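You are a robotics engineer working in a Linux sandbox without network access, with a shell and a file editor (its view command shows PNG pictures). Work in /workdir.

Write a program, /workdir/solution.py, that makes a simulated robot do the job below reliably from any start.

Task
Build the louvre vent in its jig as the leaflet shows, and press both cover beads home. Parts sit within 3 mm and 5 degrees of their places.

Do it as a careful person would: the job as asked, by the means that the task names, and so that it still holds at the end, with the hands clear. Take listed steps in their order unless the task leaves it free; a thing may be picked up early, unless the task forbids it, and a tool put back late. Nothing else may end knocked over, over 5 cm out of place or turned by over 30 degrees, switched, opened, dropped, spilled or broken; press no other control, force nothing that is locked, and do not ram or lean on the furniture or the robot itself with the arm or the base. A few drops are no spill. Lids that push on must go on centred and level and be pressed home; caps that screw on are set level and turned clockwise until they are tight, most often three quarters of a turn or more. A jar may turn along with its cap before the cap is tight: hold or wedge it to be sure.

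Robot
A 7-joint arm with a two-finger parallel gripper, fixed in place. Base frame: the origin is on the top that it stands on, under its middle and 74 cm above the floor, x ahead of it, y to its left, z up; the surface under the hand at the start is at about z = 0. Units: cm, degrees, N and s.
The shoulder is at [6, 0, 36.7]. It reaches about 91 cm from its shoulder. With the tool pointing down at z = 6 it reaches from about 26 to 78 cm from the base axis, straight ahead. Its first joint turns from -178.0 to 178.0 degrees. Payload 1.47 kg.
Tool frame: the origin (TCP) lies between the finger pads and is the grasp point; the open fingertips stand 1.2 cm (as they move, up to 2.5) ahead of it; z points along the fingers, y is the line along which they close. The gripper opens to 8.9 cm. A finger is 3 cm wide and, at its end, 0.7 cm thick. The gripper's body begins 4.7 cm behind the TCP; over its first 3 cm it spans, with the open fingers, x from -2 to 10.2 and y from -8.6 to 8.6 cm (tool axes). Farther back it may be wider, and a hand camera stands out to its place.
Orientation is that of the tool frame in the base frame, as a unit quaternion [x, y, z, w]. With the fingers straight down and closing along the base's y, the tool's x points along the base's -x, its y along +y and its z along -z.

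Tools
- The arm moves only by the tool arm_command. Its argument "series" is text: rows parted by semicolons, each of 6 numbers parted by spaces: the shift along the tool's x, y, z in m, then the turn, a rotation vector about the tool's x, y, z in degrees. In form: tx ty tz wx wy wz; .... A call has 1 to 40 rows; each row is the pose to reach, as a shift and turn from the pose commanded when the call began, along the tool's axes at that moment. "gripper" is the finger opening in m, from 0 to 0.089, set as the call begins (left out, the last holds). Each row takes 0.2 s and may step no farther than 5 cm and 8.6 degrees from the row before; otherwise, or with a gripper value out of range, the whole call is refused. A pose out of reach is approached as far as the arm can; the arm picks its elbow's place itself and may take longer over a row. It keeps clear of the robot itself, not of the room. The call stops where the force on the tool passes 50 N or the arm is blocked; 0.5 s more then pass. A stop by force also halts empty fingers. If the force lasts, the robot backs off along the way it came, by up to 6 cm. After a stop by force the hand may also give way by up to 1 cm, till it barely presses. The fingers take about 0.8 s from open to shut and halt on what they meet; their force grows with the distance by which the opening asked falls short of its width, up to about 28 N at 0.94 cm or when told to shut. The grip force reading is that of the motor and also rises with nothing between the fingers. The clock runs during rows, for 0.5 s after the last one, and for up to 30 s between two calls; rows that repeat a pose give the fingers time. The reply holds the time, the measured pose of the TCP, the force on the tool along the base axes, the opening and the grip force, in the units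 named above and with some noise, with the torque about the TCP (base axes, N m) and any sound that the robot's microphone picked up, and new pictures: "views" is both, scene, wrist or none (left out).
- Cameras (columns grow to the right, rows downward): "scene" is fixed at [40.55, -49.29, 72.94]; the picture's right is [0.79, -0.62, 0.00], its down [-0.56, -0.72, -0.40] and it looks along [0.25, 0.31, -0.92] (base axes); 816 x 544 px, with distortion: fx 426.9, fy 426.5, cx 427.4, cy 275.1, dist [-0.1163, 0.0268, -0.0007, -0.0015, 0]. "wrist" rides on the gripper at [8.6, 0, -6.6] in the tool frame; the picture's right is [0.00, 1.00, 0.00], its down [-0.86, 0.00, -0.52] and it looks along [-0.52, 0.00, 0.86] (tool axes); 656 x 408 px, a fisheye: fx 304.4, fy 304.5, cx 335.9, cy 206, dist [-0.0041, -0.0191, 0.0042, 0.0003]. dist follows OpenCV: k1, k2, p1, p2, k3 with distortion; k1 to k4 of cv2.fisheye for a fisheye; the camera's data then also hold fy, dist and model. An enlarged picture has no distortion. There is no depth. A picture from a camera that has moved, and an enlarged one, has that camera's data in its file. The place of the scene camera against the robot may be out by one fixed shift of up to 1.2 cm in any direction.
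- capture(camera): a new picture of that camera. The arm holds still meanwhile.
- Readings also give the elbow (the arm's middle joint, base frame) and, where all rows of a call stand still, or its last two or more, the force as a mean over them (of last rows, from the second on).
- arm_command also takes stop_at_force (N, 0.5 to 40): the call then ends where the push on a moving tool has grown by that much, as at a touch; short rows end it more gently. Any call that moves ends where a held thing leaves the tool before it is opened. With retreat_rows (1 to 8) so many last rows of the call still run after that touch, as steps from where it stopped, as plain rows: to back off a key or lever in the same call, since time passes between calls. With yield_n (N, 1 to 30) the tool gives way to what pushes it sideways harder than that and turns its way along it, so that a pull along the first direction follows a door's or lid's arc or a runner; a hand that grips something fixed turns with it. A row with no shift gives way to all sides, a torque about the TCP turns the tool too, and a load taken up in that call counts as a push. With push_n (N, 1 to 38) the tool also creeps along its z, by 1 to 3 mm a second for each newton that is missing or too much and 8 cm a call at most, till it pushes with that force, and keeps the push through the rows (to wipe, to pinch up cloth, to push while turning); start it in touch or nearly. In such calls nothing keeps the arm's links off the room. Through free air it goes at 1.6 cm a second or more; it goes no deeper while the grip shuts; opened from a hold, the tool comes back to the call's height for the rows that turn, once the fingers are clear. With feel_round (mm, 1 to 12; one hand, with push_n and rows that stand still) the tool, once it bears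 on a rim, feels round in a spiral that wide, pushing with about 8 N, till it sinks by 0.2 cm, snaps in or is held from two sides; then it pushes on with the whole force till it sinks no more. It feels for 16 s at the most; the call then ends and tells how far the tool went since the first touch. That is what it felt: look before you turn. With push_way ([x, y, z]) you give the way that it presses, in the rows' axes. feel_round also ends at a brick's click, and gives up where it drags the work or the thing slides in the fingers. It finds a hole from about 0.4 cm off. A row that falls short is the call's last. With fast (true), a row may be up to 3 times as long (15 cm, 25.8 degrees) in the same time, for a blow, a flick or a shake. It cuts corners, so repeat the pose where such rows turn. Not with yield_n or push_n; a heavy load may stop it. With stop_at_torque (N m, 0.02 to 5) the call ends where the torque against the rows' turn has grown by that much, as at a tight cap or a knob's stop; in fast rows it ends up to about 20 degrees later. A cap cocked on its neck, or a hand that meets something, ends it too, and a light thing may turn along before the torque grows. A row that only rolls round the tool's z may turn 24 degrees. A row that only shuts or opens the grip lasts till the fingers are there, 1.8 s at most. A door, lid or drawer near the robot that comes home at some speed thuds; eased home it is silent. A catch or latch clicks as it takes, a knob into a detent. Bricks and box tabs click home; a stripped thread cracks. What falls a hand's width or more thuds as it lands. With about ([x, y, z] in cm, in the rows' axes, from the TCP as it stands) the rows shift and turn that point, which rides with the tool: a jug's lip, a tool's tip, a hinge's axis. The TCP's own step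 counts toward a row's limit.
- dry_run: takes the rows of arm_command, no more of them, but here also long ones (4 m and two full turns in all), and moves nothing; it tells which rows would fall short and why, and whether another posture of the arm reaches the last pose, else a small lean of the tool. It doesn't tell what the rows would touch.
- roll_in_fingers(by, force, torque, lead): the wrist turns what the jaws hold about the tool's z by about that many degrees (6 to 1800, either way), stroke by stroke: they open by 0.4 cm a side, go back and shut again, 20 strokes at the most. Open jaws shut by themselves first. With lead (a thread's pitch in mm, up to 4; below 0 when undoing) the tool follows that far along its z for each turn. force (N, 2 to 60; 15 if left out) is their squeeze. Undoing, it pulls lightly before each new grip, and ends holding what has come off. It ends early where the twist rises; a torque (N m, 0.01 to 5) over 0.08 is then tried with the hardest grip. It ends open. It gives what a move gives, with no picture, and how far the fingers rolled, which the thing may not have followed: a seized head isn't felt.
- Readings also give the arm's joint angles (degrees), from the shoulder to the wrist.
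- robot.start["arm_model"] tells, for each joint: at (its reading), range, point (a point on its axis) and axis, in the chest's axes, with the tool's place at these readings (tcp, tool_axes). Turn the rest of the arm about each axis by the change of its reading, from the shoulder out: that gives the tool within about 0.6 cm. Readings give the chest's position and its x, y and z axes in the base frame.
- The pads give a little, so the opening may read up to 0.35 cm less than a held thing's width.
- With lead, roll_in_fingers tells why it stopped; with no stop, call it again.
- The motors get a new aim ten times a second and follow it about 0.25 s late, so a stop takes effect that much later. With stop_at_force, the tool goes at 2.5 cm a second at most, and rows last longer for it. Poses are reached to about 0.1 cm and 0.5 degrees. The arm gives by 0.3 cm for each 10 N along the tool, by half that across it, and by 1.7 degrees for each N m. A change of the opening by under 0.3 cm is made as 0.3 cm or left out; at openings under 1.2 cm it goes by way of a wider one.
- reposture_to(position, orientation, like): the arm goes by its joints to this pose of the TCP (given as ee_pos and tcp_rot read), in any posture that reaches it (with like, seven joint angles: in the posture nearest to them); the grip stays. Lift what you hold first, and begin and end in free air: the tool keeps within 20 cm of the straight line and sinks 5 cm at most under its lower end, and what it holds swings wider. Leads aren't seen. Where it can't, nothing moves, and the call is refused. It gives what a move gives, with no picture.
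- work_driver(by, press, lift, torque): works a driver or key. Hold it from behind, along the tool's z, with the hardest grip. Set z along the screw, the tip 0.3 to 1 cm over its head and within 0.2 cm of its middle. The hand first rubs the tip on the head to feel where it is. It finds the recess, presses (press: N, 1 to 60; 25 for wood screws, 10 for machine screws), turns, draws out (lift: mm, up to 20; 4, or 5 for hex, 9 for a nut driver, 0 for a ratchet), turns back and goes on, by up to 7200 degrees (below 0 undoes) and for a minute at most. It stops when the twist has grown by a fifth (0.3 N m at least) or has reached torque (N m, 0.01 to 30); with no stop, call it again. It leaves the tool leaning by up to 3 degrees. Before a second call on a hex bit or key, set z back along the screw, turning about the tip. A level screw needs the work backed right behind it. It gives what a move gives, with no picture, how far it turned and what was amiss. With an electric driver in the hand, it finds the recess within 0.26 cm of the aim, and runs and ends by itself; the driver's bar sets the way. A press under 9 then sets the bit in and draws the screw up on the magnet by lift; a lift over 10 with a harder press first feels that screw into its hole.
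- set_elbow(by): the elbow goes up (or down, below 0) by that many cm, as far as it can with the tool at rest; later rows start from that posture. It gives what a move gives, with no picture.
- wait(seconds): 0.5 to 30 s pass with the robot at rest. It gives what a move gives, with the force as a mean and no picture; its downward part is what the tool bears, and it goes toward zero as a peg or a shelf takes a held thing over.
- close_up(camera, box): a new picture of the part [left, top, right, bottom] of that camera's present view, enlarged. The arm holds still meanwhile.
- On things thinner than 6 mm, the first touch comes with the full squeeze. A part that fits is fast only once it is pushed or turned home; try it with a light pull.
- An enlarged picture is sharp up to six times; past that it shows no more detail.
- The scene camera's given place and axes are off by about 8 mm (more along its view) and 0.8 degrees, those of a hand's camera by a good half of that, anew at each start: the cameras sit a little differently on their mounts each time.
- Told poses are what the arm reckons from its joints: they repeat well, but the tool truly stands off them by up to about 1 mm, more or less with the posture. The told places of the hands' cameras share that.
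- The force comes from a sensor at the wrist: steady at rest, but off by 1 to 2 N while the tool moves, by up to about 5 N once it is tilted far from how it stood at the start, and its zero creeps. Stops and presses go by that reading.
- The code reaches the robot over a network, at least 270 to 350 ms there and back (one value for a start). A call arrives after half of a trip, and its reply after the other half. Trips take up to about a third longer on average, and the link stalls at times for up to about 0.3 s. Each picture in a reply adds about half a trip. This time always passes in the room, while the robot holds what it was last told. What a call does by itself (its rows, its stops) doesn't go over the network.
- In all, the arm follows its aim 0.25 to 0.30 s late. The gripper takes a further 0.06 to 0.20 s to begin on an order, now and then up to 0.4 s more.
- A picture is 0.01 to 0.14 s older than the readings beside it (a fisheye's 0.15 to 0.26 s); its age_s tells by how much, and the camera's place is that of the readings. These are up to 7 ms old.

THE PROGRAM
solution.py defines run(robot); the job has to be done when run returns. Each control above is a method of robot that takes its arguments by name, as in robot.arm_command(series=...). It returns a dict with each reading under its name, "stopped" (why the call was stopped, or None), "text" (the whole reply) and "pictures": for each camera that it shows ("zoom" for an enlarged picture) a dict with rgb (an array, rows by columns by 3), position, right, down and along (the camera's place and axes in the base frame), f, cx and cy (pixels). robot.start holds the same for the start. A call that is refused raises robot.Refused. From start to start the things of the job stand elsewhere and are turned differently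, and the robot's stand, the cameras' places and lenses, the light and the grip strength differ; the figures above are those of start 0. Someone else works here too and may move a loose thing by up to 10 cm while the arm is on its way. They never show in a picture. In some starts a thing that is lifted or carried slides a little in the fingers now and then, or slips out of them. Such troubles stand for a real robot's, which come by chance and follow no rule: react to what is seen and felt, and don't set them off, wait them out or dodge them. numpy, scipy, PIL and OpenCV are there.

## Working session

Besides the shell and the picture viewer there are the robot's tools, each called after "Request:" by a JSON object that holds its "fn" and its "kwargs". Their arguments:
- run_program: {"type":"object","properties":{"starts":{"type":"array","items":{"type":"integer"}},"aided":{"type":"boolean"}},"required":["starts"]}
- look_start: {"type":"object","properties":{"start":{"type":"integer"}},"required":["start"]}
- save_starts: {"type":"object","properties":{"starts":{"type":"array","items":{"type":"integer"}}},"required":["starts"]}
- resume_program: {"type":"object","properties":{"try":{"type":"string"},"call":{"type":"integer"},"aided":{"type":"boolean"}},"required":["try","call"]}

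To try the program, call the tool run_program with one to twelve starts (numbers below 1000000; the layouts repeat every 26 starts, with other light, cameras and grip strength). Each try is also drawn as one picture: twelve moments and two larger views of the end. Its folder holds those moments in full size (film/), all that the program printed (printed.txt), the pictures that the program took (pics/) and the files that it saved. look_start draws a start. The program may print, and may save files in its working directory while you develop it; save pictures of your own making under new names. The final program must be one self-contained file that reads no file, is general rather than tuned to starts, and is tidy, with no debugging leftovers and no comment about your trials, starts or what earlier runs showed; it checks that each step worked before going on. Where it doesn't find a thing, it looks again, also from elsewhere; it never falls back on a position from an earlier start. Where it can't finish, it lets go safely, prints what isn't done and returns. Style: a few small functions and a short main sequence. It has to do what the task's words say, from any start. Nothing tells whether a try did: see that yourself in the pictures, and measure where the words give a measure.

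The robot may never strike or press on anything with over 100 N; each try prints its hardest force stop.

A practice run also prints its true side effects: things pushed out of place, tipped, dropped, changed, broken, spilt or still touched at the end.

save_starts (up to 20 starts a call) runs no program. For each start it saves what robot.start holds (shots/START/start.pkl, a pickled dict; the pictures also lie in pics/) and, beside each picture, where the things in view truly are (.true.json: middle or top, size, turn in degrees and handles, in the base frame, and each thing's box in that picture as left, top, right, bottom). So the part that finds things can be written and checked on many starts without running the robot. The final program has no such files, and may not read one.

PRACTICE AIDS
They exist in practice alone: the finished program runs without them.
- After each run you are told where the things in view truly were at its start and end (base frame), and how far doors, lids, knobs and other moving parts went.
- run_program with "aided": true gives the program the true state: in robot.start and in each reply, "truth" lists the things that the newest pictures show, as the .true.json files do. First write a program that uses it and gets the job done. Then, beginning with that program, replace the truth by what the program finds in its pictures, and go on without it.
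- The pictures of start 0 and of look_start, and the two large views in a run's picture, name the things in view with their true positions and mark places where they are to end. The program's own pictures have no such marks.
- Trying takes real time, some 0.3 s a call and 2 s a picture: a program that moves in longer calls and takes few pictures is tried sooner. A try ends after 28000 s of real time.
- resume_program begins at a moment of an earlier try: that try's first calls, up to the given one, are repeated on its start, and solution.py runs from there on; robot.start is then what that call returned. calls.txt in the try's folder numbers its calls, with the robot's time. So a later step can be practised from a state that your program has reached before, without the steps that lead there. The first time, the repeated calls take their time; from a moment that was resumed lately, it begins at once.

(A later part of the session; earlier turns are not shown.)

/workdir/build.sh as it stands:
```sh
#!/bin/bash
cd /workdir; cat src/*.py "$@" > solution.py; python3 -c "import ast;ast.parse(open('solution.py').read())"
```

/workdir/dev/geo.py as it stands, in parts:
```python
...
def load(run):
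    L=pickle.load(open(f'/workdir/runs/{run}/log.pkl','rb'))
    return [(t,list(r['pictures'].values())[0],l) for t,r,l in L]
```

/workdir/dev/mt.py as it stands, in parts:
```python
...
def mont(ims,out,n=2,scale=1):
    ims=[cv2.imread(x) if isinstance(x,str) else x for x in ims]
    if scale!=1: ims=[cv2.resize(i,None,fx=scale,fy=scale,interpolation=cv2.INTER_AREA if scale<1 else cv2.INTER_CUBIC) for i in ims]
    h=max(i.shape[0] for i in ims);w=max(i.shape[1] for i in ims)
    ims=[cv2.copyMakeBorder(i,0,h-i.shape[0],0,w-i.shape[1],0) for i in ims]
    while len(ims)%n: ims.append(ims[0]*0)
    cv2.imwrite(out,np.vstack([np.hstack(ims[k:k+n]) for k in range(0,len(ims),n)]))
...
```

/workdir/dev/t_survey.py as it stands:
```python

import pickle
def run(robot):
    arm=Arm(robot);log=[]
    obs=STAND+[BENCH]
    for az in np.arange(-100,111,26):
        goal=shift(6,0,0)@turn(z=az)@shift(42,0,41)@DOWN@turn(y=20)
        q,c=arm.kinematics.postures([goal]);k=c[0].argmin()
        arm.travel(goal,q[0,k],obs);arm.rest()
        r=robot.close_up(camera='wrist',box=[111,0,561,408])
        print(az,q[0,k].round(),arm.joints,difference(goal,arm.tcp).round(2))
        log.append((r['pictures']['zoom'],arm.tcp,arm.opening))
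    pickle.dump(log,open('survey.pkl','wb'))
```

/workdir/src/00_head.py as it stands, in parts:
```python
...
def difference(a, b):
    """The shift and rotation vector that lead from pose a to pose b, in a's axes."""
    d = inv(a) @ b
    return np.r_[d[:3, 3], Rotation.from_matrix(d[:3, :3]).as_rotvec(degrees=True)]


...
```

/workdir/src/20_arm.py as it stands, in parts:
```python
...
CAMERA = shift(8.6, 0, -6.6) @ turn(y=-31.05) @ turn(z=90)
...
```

```bash
cd /workdir && cat dev/geo.py dev/mt.py && ls runs runs/008_start13 runs/008_start13/* | head -80 && cat runs/008_start13/printed.txt | head -50
```

```text
import numpy as np,cv2,pickle,sys
from scipy.spatial.transform import Rotation as Rot
sys.path.insert(0,'/workdir/dev')
from mt import mont
np.set_printoptions(precision=3,suppress=True,linewidth=160)
def campose(p,off=np.zeros(6)):
    R=np.array([p['right'],p['down'],p['along']]).T
    u,_,vt=np.linalg.svd(R);R=u@vt
    return np.array(p['position'])+R@off[:3],R@Rot.from_rotvec(off[3:],degrees=True).as_matrix()
def proj(p,X,off=np.zeros(6)):
    c,R=campose(p,off);Y=(np.asarray(X,float)-c)@R
    if p.get('model')=='fisheye':
        r=np.hypot(Y[...,0],Y[...,1])+1e-12;th=np.arctan2(r,Y[...,2]);k=p['dist']
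        s=th*(1+k[0]*th**2+k[1]*th**4+k[2]*th**6+k[3]*th**8)/r
        return np.stack([p['f']*Y[...,0]*s+p['cx'],p['fy']*Y[...,1]*s+p['cy']],-1)
    z=np.where(Y[...,2]>1e-3,Y[...,2],1e-3)
    return np.stack([p['f']*Y[...,0]/z+p['cx'],p['f']*Y[...,1]/z+p['cy']],-1)
def plane(p,o,a,b,ra,rb,res,off=np.zeros(6)):
    A,Bv=np.meshgrid(np.arange(ra[0],ra[1],res),np.arange(rb[1],rb[0],-res))
    X=np.array(o)+A[...,None]*np.array(a)+Bv[...,None]*np.array(b)
    uv=proj(p,X,off).astype(np.float32)
    return cv2.remap(np.ascontiguousarray(p['rgb'][:,:,::-1]),uv[...,0],uv[...,1],cv2.INTER_CUBIC)
def grid(im,ra,rb,res,step=1,lab=1):
    im=im.copy();ov=im.copy()
    for k in np.arange(np.ceil(ra[0]/step)*step,ra[1],step):
        x=int(round((k-ra[0])/res));cv2.line(ov,(x,0),(x,im.shape[0]),(0,255,0),1)
        if abs(k/lab-round(k/lab))<1e-6: cv2.putText(im,'%g'%round(k,2),(x+2,12),0,.4,(0,255,255),1);cv2.putText(ov,'%g'%round(k,2),(x+2,12),0,.4,(0,255,255),1)
    for k in np.arange(np.ceil(rb[0]/step)*step,rb[1],step):
        y=int(round((rb[1]-k)/res));cv2.line(ov,(0,y),(im.shape[1],y),(0,255,0),1)
        if abs(k/lab-round(k/lab))<1e-6: cv2.putText(im,'%g'%round(k,2),(2,y-2),0,.4,(0,255,255),1);cv2.putText(ov,'%g'%round(k,2),(2,y-2),0,.4,(0,255,255),1)
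    return cv2.addWeighted(im,.75,ov,.25,0)
def load(run):
    L=pickle.load(open(f'/workdir/runs/{run}/log.pkl','rb'))
    return [(t,list(r['pictures'].values())[0],l) for t,r,l in L]
import cv2,numpy as np,sys
def mont(ims,out,n=2,scale=1):
    ims=[cv2.imread(x) if isinstance(x,str) else x for x in ims]
    if scale!=1: ims=[cv2.resize(i,None,fx=scale,fy=scale,interpolation=cv2.INTER_AREA if scale<1 else cv2.INTER_CUBIC) for i in ims]
    h=max(i.shape[0] for i in ims);w=max(i.shape[1] for i in ims)
    ims=[cv2.copyMakeBorder(i,0,h-i.shape[0],0,w-i.shape[1],0) for i in ims]
    while len(ims)%n: ims.append(ims[0]*0)
    cv2.imwrite(out,np.vstack([np.hstack(ims[k:k+n]) for k in range(0,len(ims),n)]))
if __name__=='__main__':
    mont(sys.argv[4:],sys.argv[1],int(sys.argv[2]),float(sys.argv[3]))
runs/008_start13/calls.txt
runs/008_start13/film.png
runs/008_start13/printed.txt
runs/008_start13/solution.py
runs/008_start13/survey.pkl

runs:
003_start20
004_start1
005_start1
006_start1
007_start13
008_start13

runs/008_start13:
calls.txt
film
film.png
pics
printed.txt
solution.py
survey.pkl

runs/008_start13/film:
00_0s.png
01_7s.png
02_7s.png
03_12s.png
04_18s.png
05_18s.png
06_23s.png
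07_23s.png
08_29s.png
09_34s.png
10_34s.png
11_35s.png

runs/008_start13/pics:
000_scene.json
000_scene.png
000_wrist.json
000_wrist.png
003_zoom.json
003_zoom.png
007_zoom.json
007_zoom.png
010_zoom.json
010_zoom.png
014_zoom.json
014_zoom.png
018_zoom.json
018_zoom.png
021_zoom.json
021_zoom.png
025_zoom.json
025_zoom.png
029_zoom.json
029_zoom.png
032_zoom.json
032_zoom.png
-100 [-100.  -27.    0.  135.   -0.   51.    0.] [-97.2 -26.8  -2.3 135.4  -1.8  51.4   1.6] [ 0.01  0.01 -0.05 -0.23 -0.03  0.09]
-74 [-74. -27.   0. 135.  -0.  51.   0.] [-7.400e+01 -2.690e+01 -1.000e-01  1.356e+02 -1.000e-01  5.110e+01
  0.000e+00] [-0.    0.06  0.01 -0.1   0.13 -0.11]
-48 [-48. -27.   0. 135.  -0.  51.   0.] [-47.  -26.9  -1.1 135.7  -0.5  51.1   0.4] [-0.05  0.12  0.02 -0.01  0.16  0.18]
-22 [-22. -27.  -0. 135.  -0.  51.  -0.] [-21.8 -26.8  -0.2 135.6  -0.4  51.2   0.2] [-0.03  0.09  0.03 -0.22 -0.02 -0.03]
4 [  4. -27.  -0. 135.  -0.  51.  -0.] [ 3.600e+00 -2.680e+01  2.000e-01  1.354e+02  1.000e-01  5.140e+01
 -3.000e-01] [ 0.01  0.11 -0.06 -0.13  0.05  0.02]
30 [ 30. -27.  -0. 135.  -0.  51.  -0.] [ 2.920e+01 -2.710e+01  6.000e-01  1.358e+02  4.000e-01  5.100e+01
 -1.000e-01] [-0.04  0.05 -0.02 -0.07  0.15  0.19]
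56 [ 56. -27.  -0. 135.  -0.  51.  -0.] [ 54.1 -26.9   1.5 135.7   1.1  51.   -1.1] [-0.01  0.11  0.05 -0.02  0.2  -0.1 ]
82 [ 82. -27.  -0. 135.  -0.  51.  -0.] [ 79.9 -26.9   1.7 135.7   1.4  51.2  -1.1] [-0.06  0.04  0.04  0.08  0.06  0.08]
108 [108. -27.  -0. 135.  -0.  51.  -0.] [104.9 -27.    2.6 135.7   1.7  51.2  -1.1] [-0.09  0.05 -0.01 -0.08  0.11  0.14]
```

```bash
cd /workdir && python3 dev/mt.py pics/m.png 3 0.8 runs/008_start13/pics/*_zoom.png && cat runs/008_start13/pics/003_zoom.json && cat shots/13/pics/*scene.true.json | head -c 3000
```

```text
{"position": [-2.42, -47.04, 50.28], "right": [-0.9842, 0.177, 0.0028], "down": [0.1742, 0.9657, 0.1929], "along": [0.0314, 0.1904, -0.9812], "f": 271.6, "cx": 327.6, "cy": 332.6, "age_s": 0.192}{"time_s": 0.0, "things": [{"name": "louvre slat", "centre": [40.0, -29.2, 2.5], "size": [0.6, 13.2, 4.0], "yaw": -90.0, "tilt": 0, "foot_top_z": [0.5, 4.5], "box": [516, 440, 557, 517]}, {"name": "louvre slat", "centre": [40.0, -32.7, 2.5], "size": [0.6, 13.2, 4.0], "yaw": -90.0, "tilt": 0, "foot_top_z": [0.5, 4.5], "box": [501, 446, 539, 524]}, {"name": "louvre slat", "centre": [40.0, -36.2, 2.5], "size": [0.6, 13.2, 4.0], "yaw": -90.0, "tilt": 0, "foot_top_z": [0.5, 4.5], "box": [485, 451, 520, 530]}, {"name": "louvre slat", "centre": [40.0, -39.7, 2.5], "size": [0.6, 13.2, 4.0], "yaw": -90.0, "tilt": 0, "foot_top_z": [0.5, 4.5], "box": [469, 457, 500, 536]}, {"name": "louvre slat", "centre": [40.0, -43.2, 2.5], "size": [0.6, 13.2, 4.0], "yaw": -90.0, "tilt": 0, "foot_top_z": [0.5, 4.5], "box": [452, 463, 481, 542]}, {"name": "louvre slat", "centre": [40.0, -46.7, 2.5], "size": [0.6, 13.2, 4.0], "yaw": -90.0, "tilt": 0, "foot_top_z": [0.5, 4.5], "box": [435, 468, 461, 549]}, {"name": "louvre side", "centre": [23.5,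 9.1, 2.0], "size": [25.4, 2.2, 4.0], "yaw": 11.0, "tilt": 0, "foot_top_z": [0.0, 4.0], "box": [606, 308, 700, 404]}, {"name": "louvre end", "centre": [3.5, -26.1, 2.0], "size": [1.8, 13.4, 4.0], "yaw": -101.0, "tilt": 0, "foot_top_z": [0.0, 4.0], "box": [477, 287, 495, 344]}, {"name": "louvre side", "centre": [27.1, 19.0, 2.0], "size": [25.4, 2.2, 4.0], "yaw": -4.0, "tilt": 0, "foot_top_z": [0.0, 4.0], "box": [652, 302, 734, 410]}, {"name": "louvre end", "centre": [15.9, -36.5, 2.0], "size": [1.8, 13.4, 4.0], "yaw": -167.0, "tilt": 0, "foot_top_z": [0.0, 4.0], "box": [432, 353, 489, 393]}, {"name": "cover bead", "centre": [40.0, 26.3, 1.2], "size": [25.4, 2.2, 1.8], "yaw": 0.0, "tilt": 0, "foot_top_z": [0.3, 2.1], "box": [702, 341, 799, 454]}, {"name": "cover bead", "centre": [34.2, 37.4, 0.9], "size": [25.4, 2.2, 1.8], "yaw": -176.0, "tilt": 180, "foot_top_z": [0.0, 1.8], "box": [715, 314, 809, 414]}]}
```

View /workdir/pics/m.png

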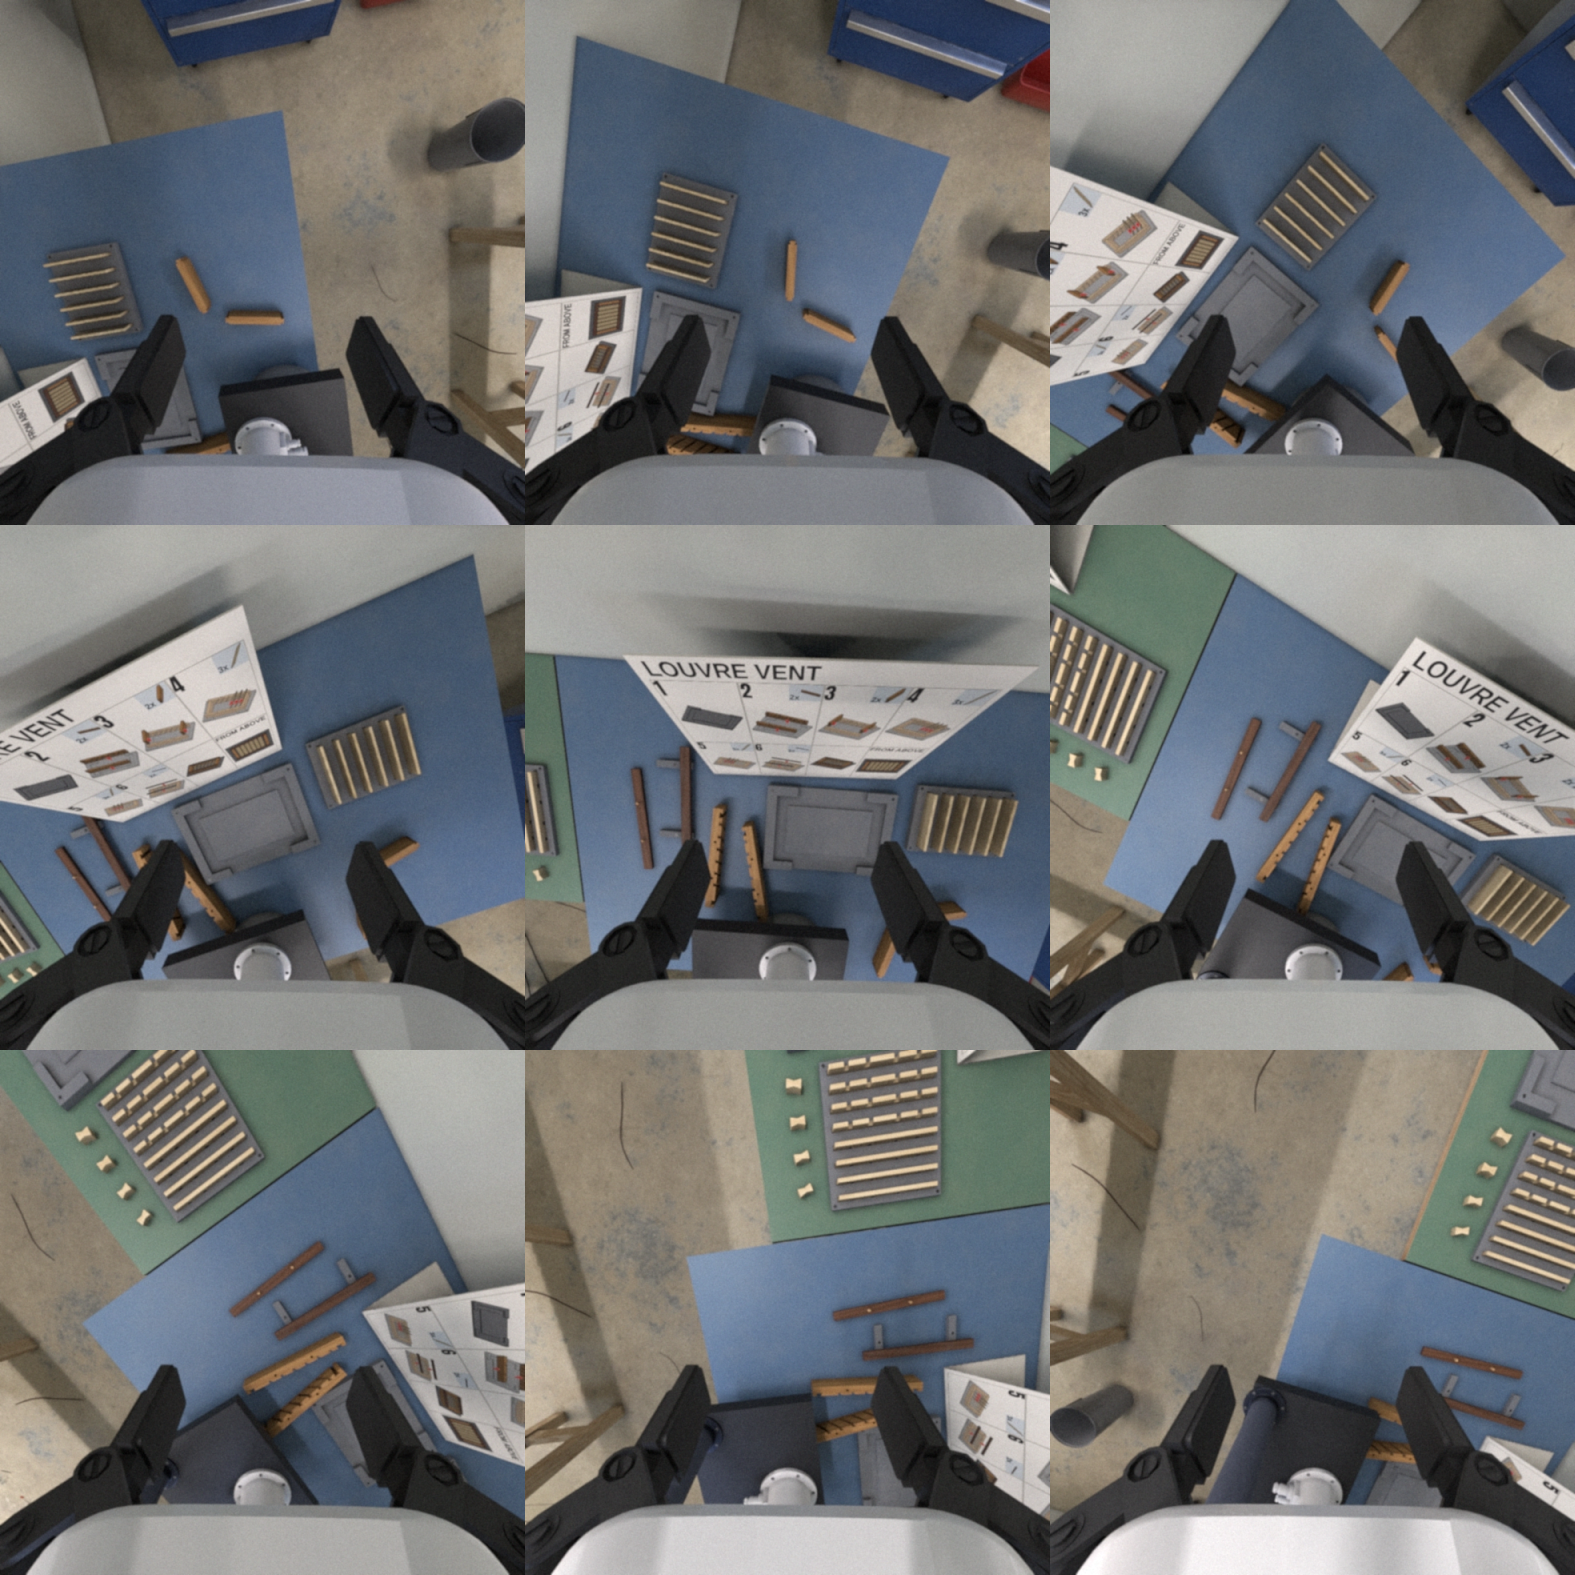

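View /workdir/start0/pics/000_scene.png

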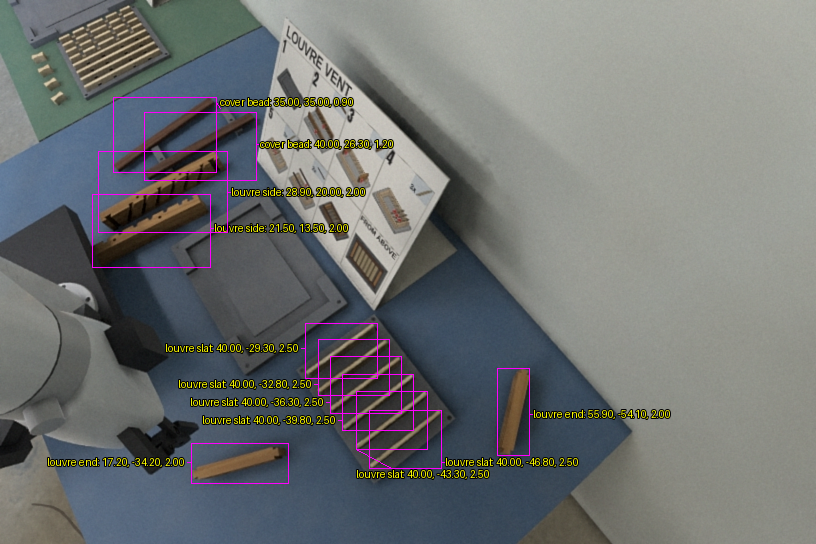

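```bash
cd /workdir && sed -i '/print(az/d' dev/t_survey.py && ./build.sh dev/t_survey.py
```

```text
(no output)
```

Request:
{"fn": "run_program", "kwargs": {"starts": [0,2,3,4,8,9,11,14,16,21,23,25]}}

```text
start 0: the program ran to its end; ended at 35 s after 27 calls; force stops 0; side effects: none; picture: runs/009_start0/film.png
truly, at the start (base frame, cm): louvre slat middle [40.0, -29.3, 2.5], turned -90.0 degrees; louvre slat middle [40.0, -32.8, 2.5], turned -90.0 degrees; louvre slat middle [40.0, -36.3, 2.5], turned -90.0 degrees; louvre slat middle [40.0, -39.8, 2.5], turned -90.0 degrees; louvre slat middle [40.0, -43.3, 2.5], turned -90.0 degrees; louvre slat middle [40.0, -46.8, 2.5], turned -90.0 degrees; louvre side middle [21.5, 13.5, 2.0], turned -7.0 degrees; louvre end middle [17.2, -34.2, 2.0], turned -111.0 degrees; louvre side middle [28.9, 20.0, 2.0], turned -3.0 degrees; louvre end middle [55.9, -54.1, 2.0], turned 125.0 degrees; cover bead middle [40.0, 26.3, 1.2], turned 0.0 degrees; cover bead middle [35.0, 35.0, 0.9], turned -171.0 degrees
truly, at the end (base frame, cm): louvre slat middle [40.0, -29.3, 2.5], turned -90.0 degrees; louvre slat middle [40.0, -32.8, 2.5], turned -90.0 degrees; louvre slat middle [40.0, -36.3, 2.5], turned -90.0 degrees; louvre slat middle [40.0, -39.8, 2.5], turned -90.0 degrees; louvre slat middle [40.0, -43.3, 2.5], turned -90.0 degrees; louvre slat middle [40.0, -46.8, 2.5], turned -90.0 degrees; louvre side middle [21.5, 13.5, 2.0], turned -7.0 degrees; louvre end middle [17.2, -34.2, 2.0], turned -111.0 degrees; louvre side middle [28.9, 20.0, 2.0], turned -3.0 degrees; louvre end middle [55.9, -54.1, 2.0], turned 125.0 degrees; cover bead middle [40.0, 26.3, 1.2], turned 0.0 degrees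; cover bead middle [35.0, 35.0, 0.9], turned -171.0 degrees

start 2: the program ran to its end; ended at 36 s after 28 calls; force stops 0; side effects: none; picture: runs/009_start2/film.png
truly, at the start (base frame, cm): louvre slat middle [41.9, 14.7, 2.5], turned -45.0 degrees; louvre slat middle [44.4, 12.2, 2.5], turned -45.0 degrees; louvre slat middle [46.8, 9.7, 2.5], turned -45.0 degrees; louvre slat middle [49.3, 7.3, 2.5], turned -45.0 degrees; louvre slat middle [51.8, 4.8, 2.5], turned -45.0 degrees; louvre slat middle [54.3, 2.3, 2.5], turned -45.0 degrees; louvre side middle [4.7, 36.0, 2.0], turned 43.0 degrees; louvre end middle [29.4, -18.7, 2.0], turned 7.0 degrees; louvre side middle [-9.0, 66.3, 2.0], turned -137.0 degrees; louvre end middle [66.5, 3.6, 2.0], turned -22.0 degrees; cover bead middle [2.6, 54.0, 1.2], turned 45.0 degrees; cover bead middle [-1.2, 57.8, 1.2], turned 45.0 degrees
truly, at the end (base frame, cm): louvre slat middle [41.9, 14.7, 2.5], turned -45.0 degrees; louvre slat middle [44.4, 12.2, 2.5], turned -45.0 degrees; louvre slat middle [46.8, 9.7, 2.5], turned -45.0 degrees; louvre slat middle [49.3, 7.3, 2.5], turned -45.0 degrees; louvre slat middle [51.8, 4.8, 2.5], turned -45.0 degrees; louvre slat middle [54.3, 2.3, 2.5], turned -45.0 degrees; louvre side middle [4.7, 36.0, 2.0], turned 43.0 degrees; louvre end middle [29.4, -18.7, 2.0], turned 7.0 degrees; louvre side middle [-9.0, 66.3, 2.0], turned -137.0 degrees; louvre end middle [66.5, 3.6, 2.0], turned -22.0 degrees; cover bead middle [2.6, 54.0, 1.2], turned 45.0 degrees; cover bead middle [-1.2, 57.8, 1.2], turned 45.0 degrees

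start 3: the program ran to its end; ended at 41 s after 30 calls; force stops 0; side effects: none; picture: runs/009_start3/film.png
truly, at the start (base frame, cm): louvre slat middle [41.9, 7.6, 2.5], turned -45.0 degrees; louvre slat middle [44.4, 5.1, 2.5], turned -45.0 degrees; louvre slat middle [46.8, 2.7, 2.5], turned -45.0 degrees; louvre slat middle [49.3, 0.2, 2.5], turned -45.0 degrees; louvre slat middle [51.8, -2.3, 2.5], turned -45.0 degrees; louvre slat middle [54.3, -4.8, 2.5], turned -45.0 degrees; louvre side middle [5.5, 29.7, 2.0], turned 58.0 degrees; louvre end middle [41.6, -17.6, 2.0], turned 113.0 degrees; louvre side middle [-2.6, 35.0, 2.0], turned 58.0 degrees; louvre end middle [27.5, -0.9, 2.0], turned -47.0 degrees; cover bead middle [-8.2, 42.4, 1.1], turned 36.0 degrees; cover bead middle [-13.3, 48.0, 0.9], turned -134.0 degrees; leaflet middle [37.0, 38.3, 13.3], turned -45.0 degrees
truly, at the end (base frame, cm): louvre slat middle [41.9, 7.6, 2.5], turned -45.0 degrees; louvre slat middle [44.4, 5.1, 2.5], turned -45.0 degrees; louvre slat middle [46.8, 2.7, 2.5], turned -45.0 degrees; louvre slat middle [49.3, 0.2, 2.5], turned -45.0 degrees; louvre slat middle [51.8, -2.3, 2.5], turned -45.0 degrees; louvre slat middle [54.3, -4.8, 2.5], turned -45.0 degrees; louvre side middle [5.5, 29.7, 2.0], turned 58.0 degrees; louvre end middle [41.6, -17.6, 2.0], turned 113.0 degrees; louvre side middle [-2.6, 35.0, 2.0], turned 58.0 degrees; louvre end middle [27.5, -0.9, 2.0], turned -47.0 degrees; cover bead middle [-8.2, 42.4, 1.1], turned 36.0 degrees; cover bead middle [-13.3, 48.0, 0.9], turned -134.0 degrees

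start 4: the program ran to its end; ended at 37 s after 28 calls; force stops 0; side effects: none; picture: runs/009_start4/film.png
truly, at the start (base frame, cm): louvre slat middle [41.9, 14.7, 2.5], turned -45.0 degrees; louvre slat middle [44.4, 12.2, 2.5], turned -45.0 degrees; louvre slat middle [46.8, 9.7, 2.5], turned -45.0 degrees; louvre slat middle [49.3, 7.3, 2.5], turned -45.0 degrees; louvre slat middle [51.8, 4.8, 2.5], turned -45.0 degrees; louvre slat middle [54.3, 2.3, 2.5], turned -45.0 degrees; louvre side middle [1.9, 34.0, 2.0], turned 58.0 degrees; louvre end middle [34.3, -15.6, 2.0], turned -2.0 degrees; louvre side middle [2.1, 43.8, 2.0], turned 45.0 degrees; louvre end middle [65.4, -1.5, 2.0], turned -131.0 degrees; cover bead middle [6.3, 58.1, 1.1], turned 57.0 degrees; cover bead middle [-8.5, 57.1, 1.1], turned -124.0 degrees; leaflet middle [37.6, 45.4, 13.3], turned -45.0 degrees
truly, at the end (base frame, cm): louvre slat middle [41.9, 14.7, 2.5], turned -45.0 degrees; louvre slat middle [44.4, 12.2, 2.5], turned -45.0 degrees; louvre slat middle [46.8, 9.7, 2.5], turned -45.0 degrees; louvre slat middle [49.3, 7.3, 2.5], turned -45.0 degrees; louvre slat middle [51.8, 4.8, 2.5], turned -45.0 degrees; louvre slat middle [54.3, 2.3, 2.5], turned -45.0 degrees; louvre side middle [1.9, 34.0, 2.0], turned 58.0 degrees; louvre end middle [34.3, -15.6, 2.0], turned -2.0 degrees; louvre side middle [2.1, 43.8, 2.0], turned 45.0 degrees; louvre end middle [65.4, -1.5, 2.0], turned -131.0 degrees; cover bead middle [6.3, 58.1, 1.1], turned 57.0 degrees; cover bead middle [-8.5, 57.1, 1.1], turned -124.0 degrees

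start 8: the program ran to its end; ended at 36 s after 27 calls; force stops 0; side effects: none; picture: runs/009_start8/film.png
truly, at the start (base frame, cm): louvre slat middle [35.0, -34.3, 2.5], turned -90.0 degrees; louvre slat middle [35.0, -37.8, 2.5], turned -90.0 degrees; louvre slat middle [35.0, -41.3, 2.5], turned -90.0 degrees; louvre slat middle [35.0, -44.8, 2.5], turned -90.0 degrees; louvre slat middle [35.0, -48.3, 2.5], turned -90.0 degrees; louvre slat middle [35.0, -51.8, 2.5], turned -90.0 degrees; louvre side middle [25.6, 6.9, 2.0], turned -12.0 degrees; louvre end middle [19.7, -33.7, 2.0], turned 27.0 degrees; louvre side middle [21.3, 14.2, 2.0], turned 3.0 degrees; louvre end middle [32.2, -60.3, 2.0], turned -79.0 degrees; cover bead middle [35.0, 21.3, 1.2], turned 0.0 degrees; cover bead middle [31.0, 30.4, 1.1], turned -173.0 degrees; leaflet middle [52.9, -9.1, 13.3], turned -88.0 degrees
truly, at the end (base frame, cm): louvre slat middle [35.0, -34.3, 2.5], turned -90.0 degrees; louvre slat middle [35.0, -37.8, 2.5], turned -90.0 degrees; louvre slat middle [35.0, -41.3, 2.5], turned -90.0 degrees; louvre slat middle [35.0, -44.8, 2.5], turned -90.0 degrees; louvre slat middle [35.0, -48.3, 2.5], turned -90.0 degrees; louvre slat middle [35.0, -51.8, 2.5], turned -90.0 degrees; louvre side middle [25.6, 6.9, 2.0], turned -12.0 degrees; louvre end middle [19.7, -33.7, 2.0], turned 27.0 degrees; louvre side middle [21.3, 14.2, 2.0], turned 3.0 degrees; louvre end middle [32.2, -60.3, 2.0], turned -79.0 degrees; cover bead middle [35.0, 21.3, 1.2], turned 0.0 degrees; cover bead middle [31.0, 30.4, 1.1], turned -173.0 degrees

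start 9: the program ran to its end; ended at 37 s after 27 calls; force stops 0; side effects: none; picture: runs/009_start9/film.png
truly, at the start (base frame, cm): louvre slat middle [40.0, -19.3, 2.5], turned -90.0 degrees; louvre slat middle [40.0, -22.8, 2.5], turned -90.0 degrees; louvre slat middle [40.0, -26.3, 2.5], turned -90.0 degrees; louvre slat middle [40.0, -29.8, 2.5], turned -90.0 degrees; louvre slat middle [40.0, -33.3, 2.5], turned -90.0 degrees; louvre slat middle [40.0, -36.8, 2.5], turned -90.0 degrees; louvre side middle [28.4, 22.5, 2.0], turned -176.0 degrees; louvre end middle [20.2, 2.4, 2.0], turned -150.0 degrees; louvre side middle [26.5, 29.6, 2.0], turned 9.0 degrees; louvre end middle [12.9, -20.2, 2.0], turned 141.0 degrees; cover bead middle [40.0, 36.3, 1.2], turned 0.0 degrees; cover bead middle [37.1, 48.8, 1.0], turned -134.0 degrees
truly, at the end (base frame, cm): louvre slat middle [40.0, -19.3, 2.5], turned -90.0 degrees; louvre slat middle [40.0, -22.8, 2.5], turned -90.0 degrees; louvre slat middle [40.0, -26.3, 2.5], turned -90.0 degrees; louvre slat middle [40.0, -29.8, 2.5], turned -90.0 degrees; louvre slat middle [40.0, -33.3, 2.5], turned -90.0 degrees; louvre slat middle [40.0, -36.8, 2.5], turned -90.0 degrees; louvre side middle [28.4, 22.5, 2.0], turned -176.0 degrees; louvre end middle [20.2, 2.4, 2.0], turned -150.0 degrees; louvre side middle [26.5, 29.6, 2.0], turned 9.0 degrees; louvre end middle [12.9, -20.2, 2.0], turned 141.0 degrees; cover bead middle [40.0, 36.3, 1.2], turned 0.0 degrees; cover bead middle [37.1, 48.8, 1.0], turned -134.0 degrees

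start 11: the program ran to its end; ended at 33 s after 27 calls; force stops 0; side effects: none; picture: runs/009_start11/film.png
truly, at the start (base frame, cm): louvre slat middle [40.0, -34.2, 2.5], turned -90.0 degrees; louvre slat middle [40.0, -37.7, 2.5], turned -90.0 degrees; louvre slat middle [40.0, -41.2, 2.5], turned -90.0 degrees; louvre slat middle [40.0, -44.7, 2.5], turned -90.0 degrees; louvre slat middle [40.0, -48.2, 2.5], turned -90.0 degrees; louvre slat middle [40.0, -51.7, 2.5], turned -90.0 degrees; louvre side middle [31.8, 9.4, 2.0], turned -1.0 degrees; louvre end middle [17.3, -26.5, 2.0], turned -57.0 degrees; louvre side middle [31.0, 13.4, 2.0], turned 0.0 degrees; louvre end middle [16.4, -50.5, 2.0], turned -173.0 degrees; cover bead middle [41.0, 26.1, 1.2], turned 174.0 degrees; cover bead middle [34.1, 17.7, 1.1], turned -5.0 degrees
truly, at the end (base frame, cm): louvre slat middle [40.0, -34.2, 2.5], turned -90.0 degrees; louvre slat middle [40.0, -37.7, 2.5], turned -90.0 degrees; louvre slat middle [40.0, -41.2, 2.5], turned -90.0 degrees; louvre slat middle [40.0, -44.7, 2.5], turned -90.0 degrees; louvre slat middle [40.0, -48.2, 2.5], turned -90.0 degrees; louvre slat middle [40.0, -51.7, 2.5], turned -90.0 degrees; louvre side middle [31.8, 9.4, 2.0], turned -1.0 degrees; louvre end middle [17.3, -26.5, 2.0], turned -57.0 degrees; louvre side middle [31.0, 13.4, 2.0], turned 0.0 degrees; louvre end middle [16.4, -50.5, 2.0], turned -173.0 degrees; cover bead middle [41.0, 26.1, 1.2], turned 174.0 degrees; cover bead middle [34.1, 17.7, 1.1], turned -5.0 degrees

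start 14: the program ran to its end; ended at 36 s after 28 calls; force stops 0; side effects: none; picture: runs/009_start14/film.png
truly, at the start (base frame, cm): louvre slat middle [40.0, -24.3, 2.5], turned -90.0 degrees; louvre slat middle [40.0, -27.8, 2.5], turned -90.0 degrees; louvre slat middle [40.0, -31.3, 2.5], turned -90.0 degrees; louvre slat middle [40.0, -34.8, 2.5], turned -90.0 degrees; louvre slat middle [40.0, -38.3, 2.5], turned -90.0 degrees; louvre slat middle [40.0, -41.8, 2.5], turned -90.0 degrees; louvre side middle [21.7, 15.0, 2.0], turned -4.0 degrees; louvre end middle [21.7, -25.2, 2.0], turned -4.0 degrees; louvre side middle [29.5, 22.9, 2.0], turned 1.0 degrees; louvre end middle [18.1, -38.2, 2.0], turned 102.0 degrees; cover bead middle [40.0, 31.3, 1.2], turned 0.0 degrees; cover bead middle [36.4, 45.6, 0.9], turned -38.0 degrees; leaflet middle [57.1, 3.6, 13.3], turned -90.0 degrees
truly, at the end (base frame, cm): louvre slat middle [40.0, -24.3, 2.5], turned -90.0 degrees; louvre slat middle [40.0, -27.8, 2.5], turned -90.0 degrees; louvre slat middle [40.0, -31.3, 2.5], turned -90.0 degrees; louvre slat middle [40.0, -34.8, 2.5], turned -90.0 degrees; louvre slat middle [40.0, -38.3, 2.5], turned -90.0 degrees; louvre slat middle [40.0, -41.8, 2.5], turned -90.0 degrees; louvre side middle [21.7, 15.0, 2.0], turned -4.0 degrees; louvre end middle [21.7, -25.2, 2.0], turned -4.0 degrees; louvre side middle [29.5, 22.9, 2.0], turned 1.0 degrees; louvre end middle [18.1, -38.2, 2.0], turned 102.0 degrees; cover bead middle [40.0, 31.3, 1.2], turned 0.0 degrees; cover bead middle [36.4, 45.6, 0.9], turned -38.0 degrees

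start 16: the program ran to its end; ended at 37 s after 27 calls; force stops 0; side effects: none; picture: runs/009_start16/film.png
truly, at the start (base frame, cm): louvre slat middle [40.0, -29.3, 2.5], turned -90.0 degrees; louvre slat middle [40.0, -32.8, 2.5], turned -90.0 degrees; louvre slat middle [40.0, -36.3, 2.5], turned -90.0 degrees; louvre slat middle [40.0, -39.8, 2.5], turned -90.0 degrees; louvre slat middle [40.0, -43.3, 2.5], turned -90.0 degrees; louvre slat middle [40.0, -46.8, 2.5], turned -90.0 degrees; louvre side middle [32.1, 11.1, 2.0], turned 3.0 degrees; louvre end middle [16.5, -28.9, 2.0], turned 63.0 degrees; louvre side middle [38.0, 20.4, 2.0], turned 1.0 degrees; louvre end middle [35.3, -54.3, 2.0], turned 126.0 degrees; cover bead middle [40.0, 26.3, 1.2], turned 0.0 degrees; cover bead middle [42.7, 40.6, 0.8], turned 139.0 degrees
truly, at the end (base frame, cm): louvre slat middle [40.0, -29.3, 2.5], turned -90.0 degrees; louvre slat middle [40.0, -32.8, 2.5], turned -90.0 degrees; louvre slat middle [40.0, -36.3, 2.5], turned -90.0 degrees; louvre slat middle [40.0, -39.8, 2.5], turned -90.0 degrees; louvre slat middle [40.0, -43.3, 2.5], turned -90.0 degrees; louvre slat middle [40.0, -46.8, 2.5], turned -90.0 degrees; louvre side middle [32.1, 11.1, 2.0], turned 3.0 degrees; louvre end middle [16.5, -28.9, 2.0], turned 63.0 degrees; louvre side middle [38.0, 20.4, 2.0], turned 1.0 degrees; louvre end middle [35.3, -54.3, 2.0], turned 126.0 degrees; cover bead middle [40.0, 26.3, 1.2], turned 0.0 degrees; cover bead middle [42.7, 40.6, 0.8], turned 139.0 degrees

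start 21: the program ran to its end; ended at 37 s after 27 calls; force stops 0; side effects: none; picture: runs/009_start21/film.png
truly, at the start (base frame, cm): louvre slat middle [70.2, -13.6, 2.5], turned -45.0 degrees; louvre slat middle [72.7, -16.1, 2.5], turned -45.0 degrees; louvre slat middle [75.1, -18.5, 2.5], turned -45.0 degrees; louvre slat middle [77.6, -21.0, 2.5], turned -45.0 degrees; louvre slat middle [80.1, -23.5, 2.5], turned -45.0 degrees; louvre slat middle [82.6, -26.0, 2.5], turned -45.0 degrees; louvre side middle [32.5, 8.8, 2.0], turned 47.0 degrees; louvre end middle [48.0, -23.7, 2.0], turned -138.0 degrees; louvre side middle [30.8, 14.6, 2.0], turned 47.0 degrees; louvre end middle [46.5, -35.6, 2.0], turned 30.0 degrees; cover bead middle [25.8, 33.9, 0.9], turned -135.0 degrees; cover bead middle [30.0, 25.0, 1.2], turned 56.0 degrees; leaflet middle [64.8, 16.6, 13.3], turned -48.0 degrees
truly, at the end (base frame, cm):

start 23: the program ran to its end; ended at 41 s after 30 calls; force stops 0; side effects: none; picture: runs/009_start23/film.png
truly, at the start (base frame, cm): louvre slat middle [35.0, 15.8, 2.5], turned -90.0 degrees; louvre slat middle [35.0, 12.3, 2.5], turned -90.0 degrees; louvre slat middle [35.0, 8.8, 2.5], turned -90.0 degrees; louvre slat middle [35.0, 5.3, 2.5], turned -90.0 degrees; louvre slat middle [35.0, 1.8, 2.5], turned -90.0 degrees; louvre slat middle [35.0, -1.7, 2.5], turned -90.0 degrees; louvre side middle [24.6, 60.0, 2.0], turned -2.0 degrees; louvre end middle [19.0, -5.0, 2.0], turned 107.0 degrees; louvre side middle [20.2, 66.8, 2.0], turned -1.0 degrees; louvre end middle [55.2, 12.5, 2.0], turned -177.0 degrees; cover bead middle [35.0, 71.3, 1.2], turned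 0.0 degrees; cover bead middle [24.5, 78.5, 1.1], turned 164.0 degrees; leaflet middle [52.2, 43.0, 13.3], turned -91.0 degrees
truly, at the end (base frame, cm): louvre slat middle [35.0, 15.8, 2.5], turned -90.0 degrees; louvre slat middle [35.0, 12.3, 2.5], turned -90.0 degrees; louvre slat middle [35.0, 8.8, 2.5], turned -90.0 degrees; louvre slat middle [35.0, 5.3, 2.5], turned -90.0 degrees; louvre slat middle [35.0, 1.8, 2.5], turned -90.0 degrees; louvre slat middle [35.0, -1.7, 2.5], turned -90.0 degrees; louvre side middle [24.6, 60.0, 2.0], turned -2.0 degrees; louvre end middle [19.0, -5.0, 2.0], turned 107.0 degrees; louvre side middle [20.2, 66.8, 2.0], turned -1.0 degrees; louvre end middle [55.2, 12.5, 2.0], turned -177.0 degrees; cover bead middle [35.0, 71.3, 1.2], turned 0.0 degrees; cover bead middle [24.5, 78.5, 1.1], turned 164.0 degrees

start 25: the program ran to its end; ended at 36 s after 27 calls; force stops 0; side effects: none; picture: runs/009_start25/film.png
truly, at the start (base frame, cm): louvre slat middle [63.1, -6.5, 2.5], turned -45.0 degrees; louvre slat middle [65.6, -9.0, 2.5], turned -45.0 degrees; louvre slat middle [68.1, -11.5, 2.5], turned -45.0 degrees; louvre slat middle [70.5, -13.9, 2.5], turned -45.0 degrees; louvre slat middle [73.0, -16.4, 2.5], turned -45.0 degrees; louvre slat middle [75.5, -18.9, 2.5], turned -45.0 degrees; louvre side middle [24.5, 7.6, 2.0], turned 67.0 degrees; louvre end middle [76.7, -32.0, 2.0], turned 154.0 degrees; louvre side middle [22.4, 23.9, 2.0], turned 52.0 degrees; louvre end middle [58.7, -27.7, 2.0], turned 109.0 degrees; cover bead middle [23.8, 32.7, 1.2], turned 45.0 degrees; cover bead middle [14.1, 39.9, 1.0], turned -161.0 degrees
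truly, at the end (base frame, cm):
```

```bash
cd /workdir && cat > dev/s1.py <<'EOF'
import sys,pickle,glob,json
exec(open('/workdir/src/00_head.py').read()); exec(open('/workdir/src/20_arm.py').read())
from mt import mont
np.set_printoptions(precision=3,suppress=True,linewidth=160)
ims=[]
for d in ['008_start13']+['009_start%d'%k for k in (0,2,3,4,8,9,11,14,16,21,23,25)]:
    L=pickle.load(open(f'/workdir/runs/{d}/survey.pkl','rb'))
    p,tcp,op=L[4]
    cam=np.eye(4);cam[:3,:3]=np.array([p['right'],p['down'],p['along']]).T;cam[:3,3]=p['position']
    meds=[]
    for p,tcp,op in L:
        im=cv2.GaussianBlur(p['rgb'].astype(np.float32),(0,0),1)+4
        a=np.log(im[...,0]/im[...,2]);b=np.log(im[...,0]/im[...,1])
        m=(a<-.15)&(im[...,2]>50)&(im[...,2]>im[...,1])
        meds.append([np.median(a[m]),np.median(b[m])])
    meds=np.array(meds)
    print(d,difference(tcp@CAMERA,np.block([[np.array([p['right'],p['down'],p['along'],p['position']]).T],[0,0,0,1]])).round(2),meds[:,0].round(2),meds[:,1].mean().round(2),p['f'])
    ims.append(L[4][0]['rgb'][:,:,::-1])
mont(ims[1:],'/workdir/pics/m.png',4,.62)
EOF
cd dev && python3 s1.py
```

```text
008_start13 [-0.08 -0.15 -0.12 -0.08 -0.01  0.02] [-0.41 -0.4  -0.4  -0.4  -0.38 -0.35 -0.37 -0.39 -0.4 ] -0.19 271.6
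009_start0 [ 0.08 -0.04 -0.12 -0.07 -0.01  0.03] [-0.39 -0.38 -0.38 -0.37 -0.37 -0.35 -0.37 -0.39 -0.4 ] -0.22 271.6
009_start2 [-0.1  -0.03 -0.12 -0.25 -0.08  0.04] [-0.4  -0.38 -0.36 -0.35 -0.34 -0.32 -0.31 -0.29 -0.31] -0.16 271.6
009_start3 [ 0.09  0.03 -0.07 -0.04  0.01  0.06] [-0.48 -0.47 -0.45 -0.44 -0.42 -0.4  -0.38 -0.36 -0.36] -0.21 271.6
009_start4 [-0.07  0.07 -0.08 -0.17 -0.11  0.02] [-0.46 -0.44 -0.43 -0.43 -0.42 -0.42 -0.39 -0.36 -0.36] -0.19 271.6
009_start8 [-0.12  0.02 -0.11 -0.11  0.01  0.17] [-0.35 -0.35 -0.34 -0.34 -0.32 -0.3  -0.32 -0.35 -0.35] -0.16 271.6
009_start9 [-0.01 -0.14 -0.12 -0.1   0.03  0.15] [-0.33 -0.32 -0.31 -0.31 -0.31 -0.29 -0.3  -0.32 -0.33] -0.17 271.6
009_start11 [-0.13 -0.16 -0.11 -0.09 -0.   -0.01] [-0.4  -0.39 -0.39 -0.39 -0.35 -0.34 -0.35 -0.36 -0.37] -0.2 271.6
009_start14 [-0.02 -0.12 -0.15 -0.1  -0.01  0.01] [-0.38 -0.37 -0.36 -0.35 -0.33 -0.28 -0.29 -0.3  -0.32] -0.18 271.6
009_start16 [ 0.    0.13 -0.07 -0.05  0.01 -0.01] [-0.46 -0.48 -0.48 -0.47 -0.43 -0.4  -0.4  -0.42 -0.43] -0.22 271.6
009_start21 [ 0.02 -0.14 -0.14 -0.19  0.1   0.  ] [-0.41 -0.41 -0.38 -0.36 -0.34 -0.32 -0.31 -0.31 -0.32] -0.18 271.6
009_start23 [-0.09 -0.02 -0.11 -0.08  0.03 -0.03] [-0.34 -0.34 -0.33 -0.31 -0.32 -0.32 -0.33 -0.35 -0.38] -0.19 271.6
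009_start25 [ 0.1  -0.05 -0.13  0.02  0.09 -0.15] [-0.49 -0.47 -0.47 -0.47 -0.47 -0.45 -0.43 -0.43 -0.41] -0.22 271.6
```

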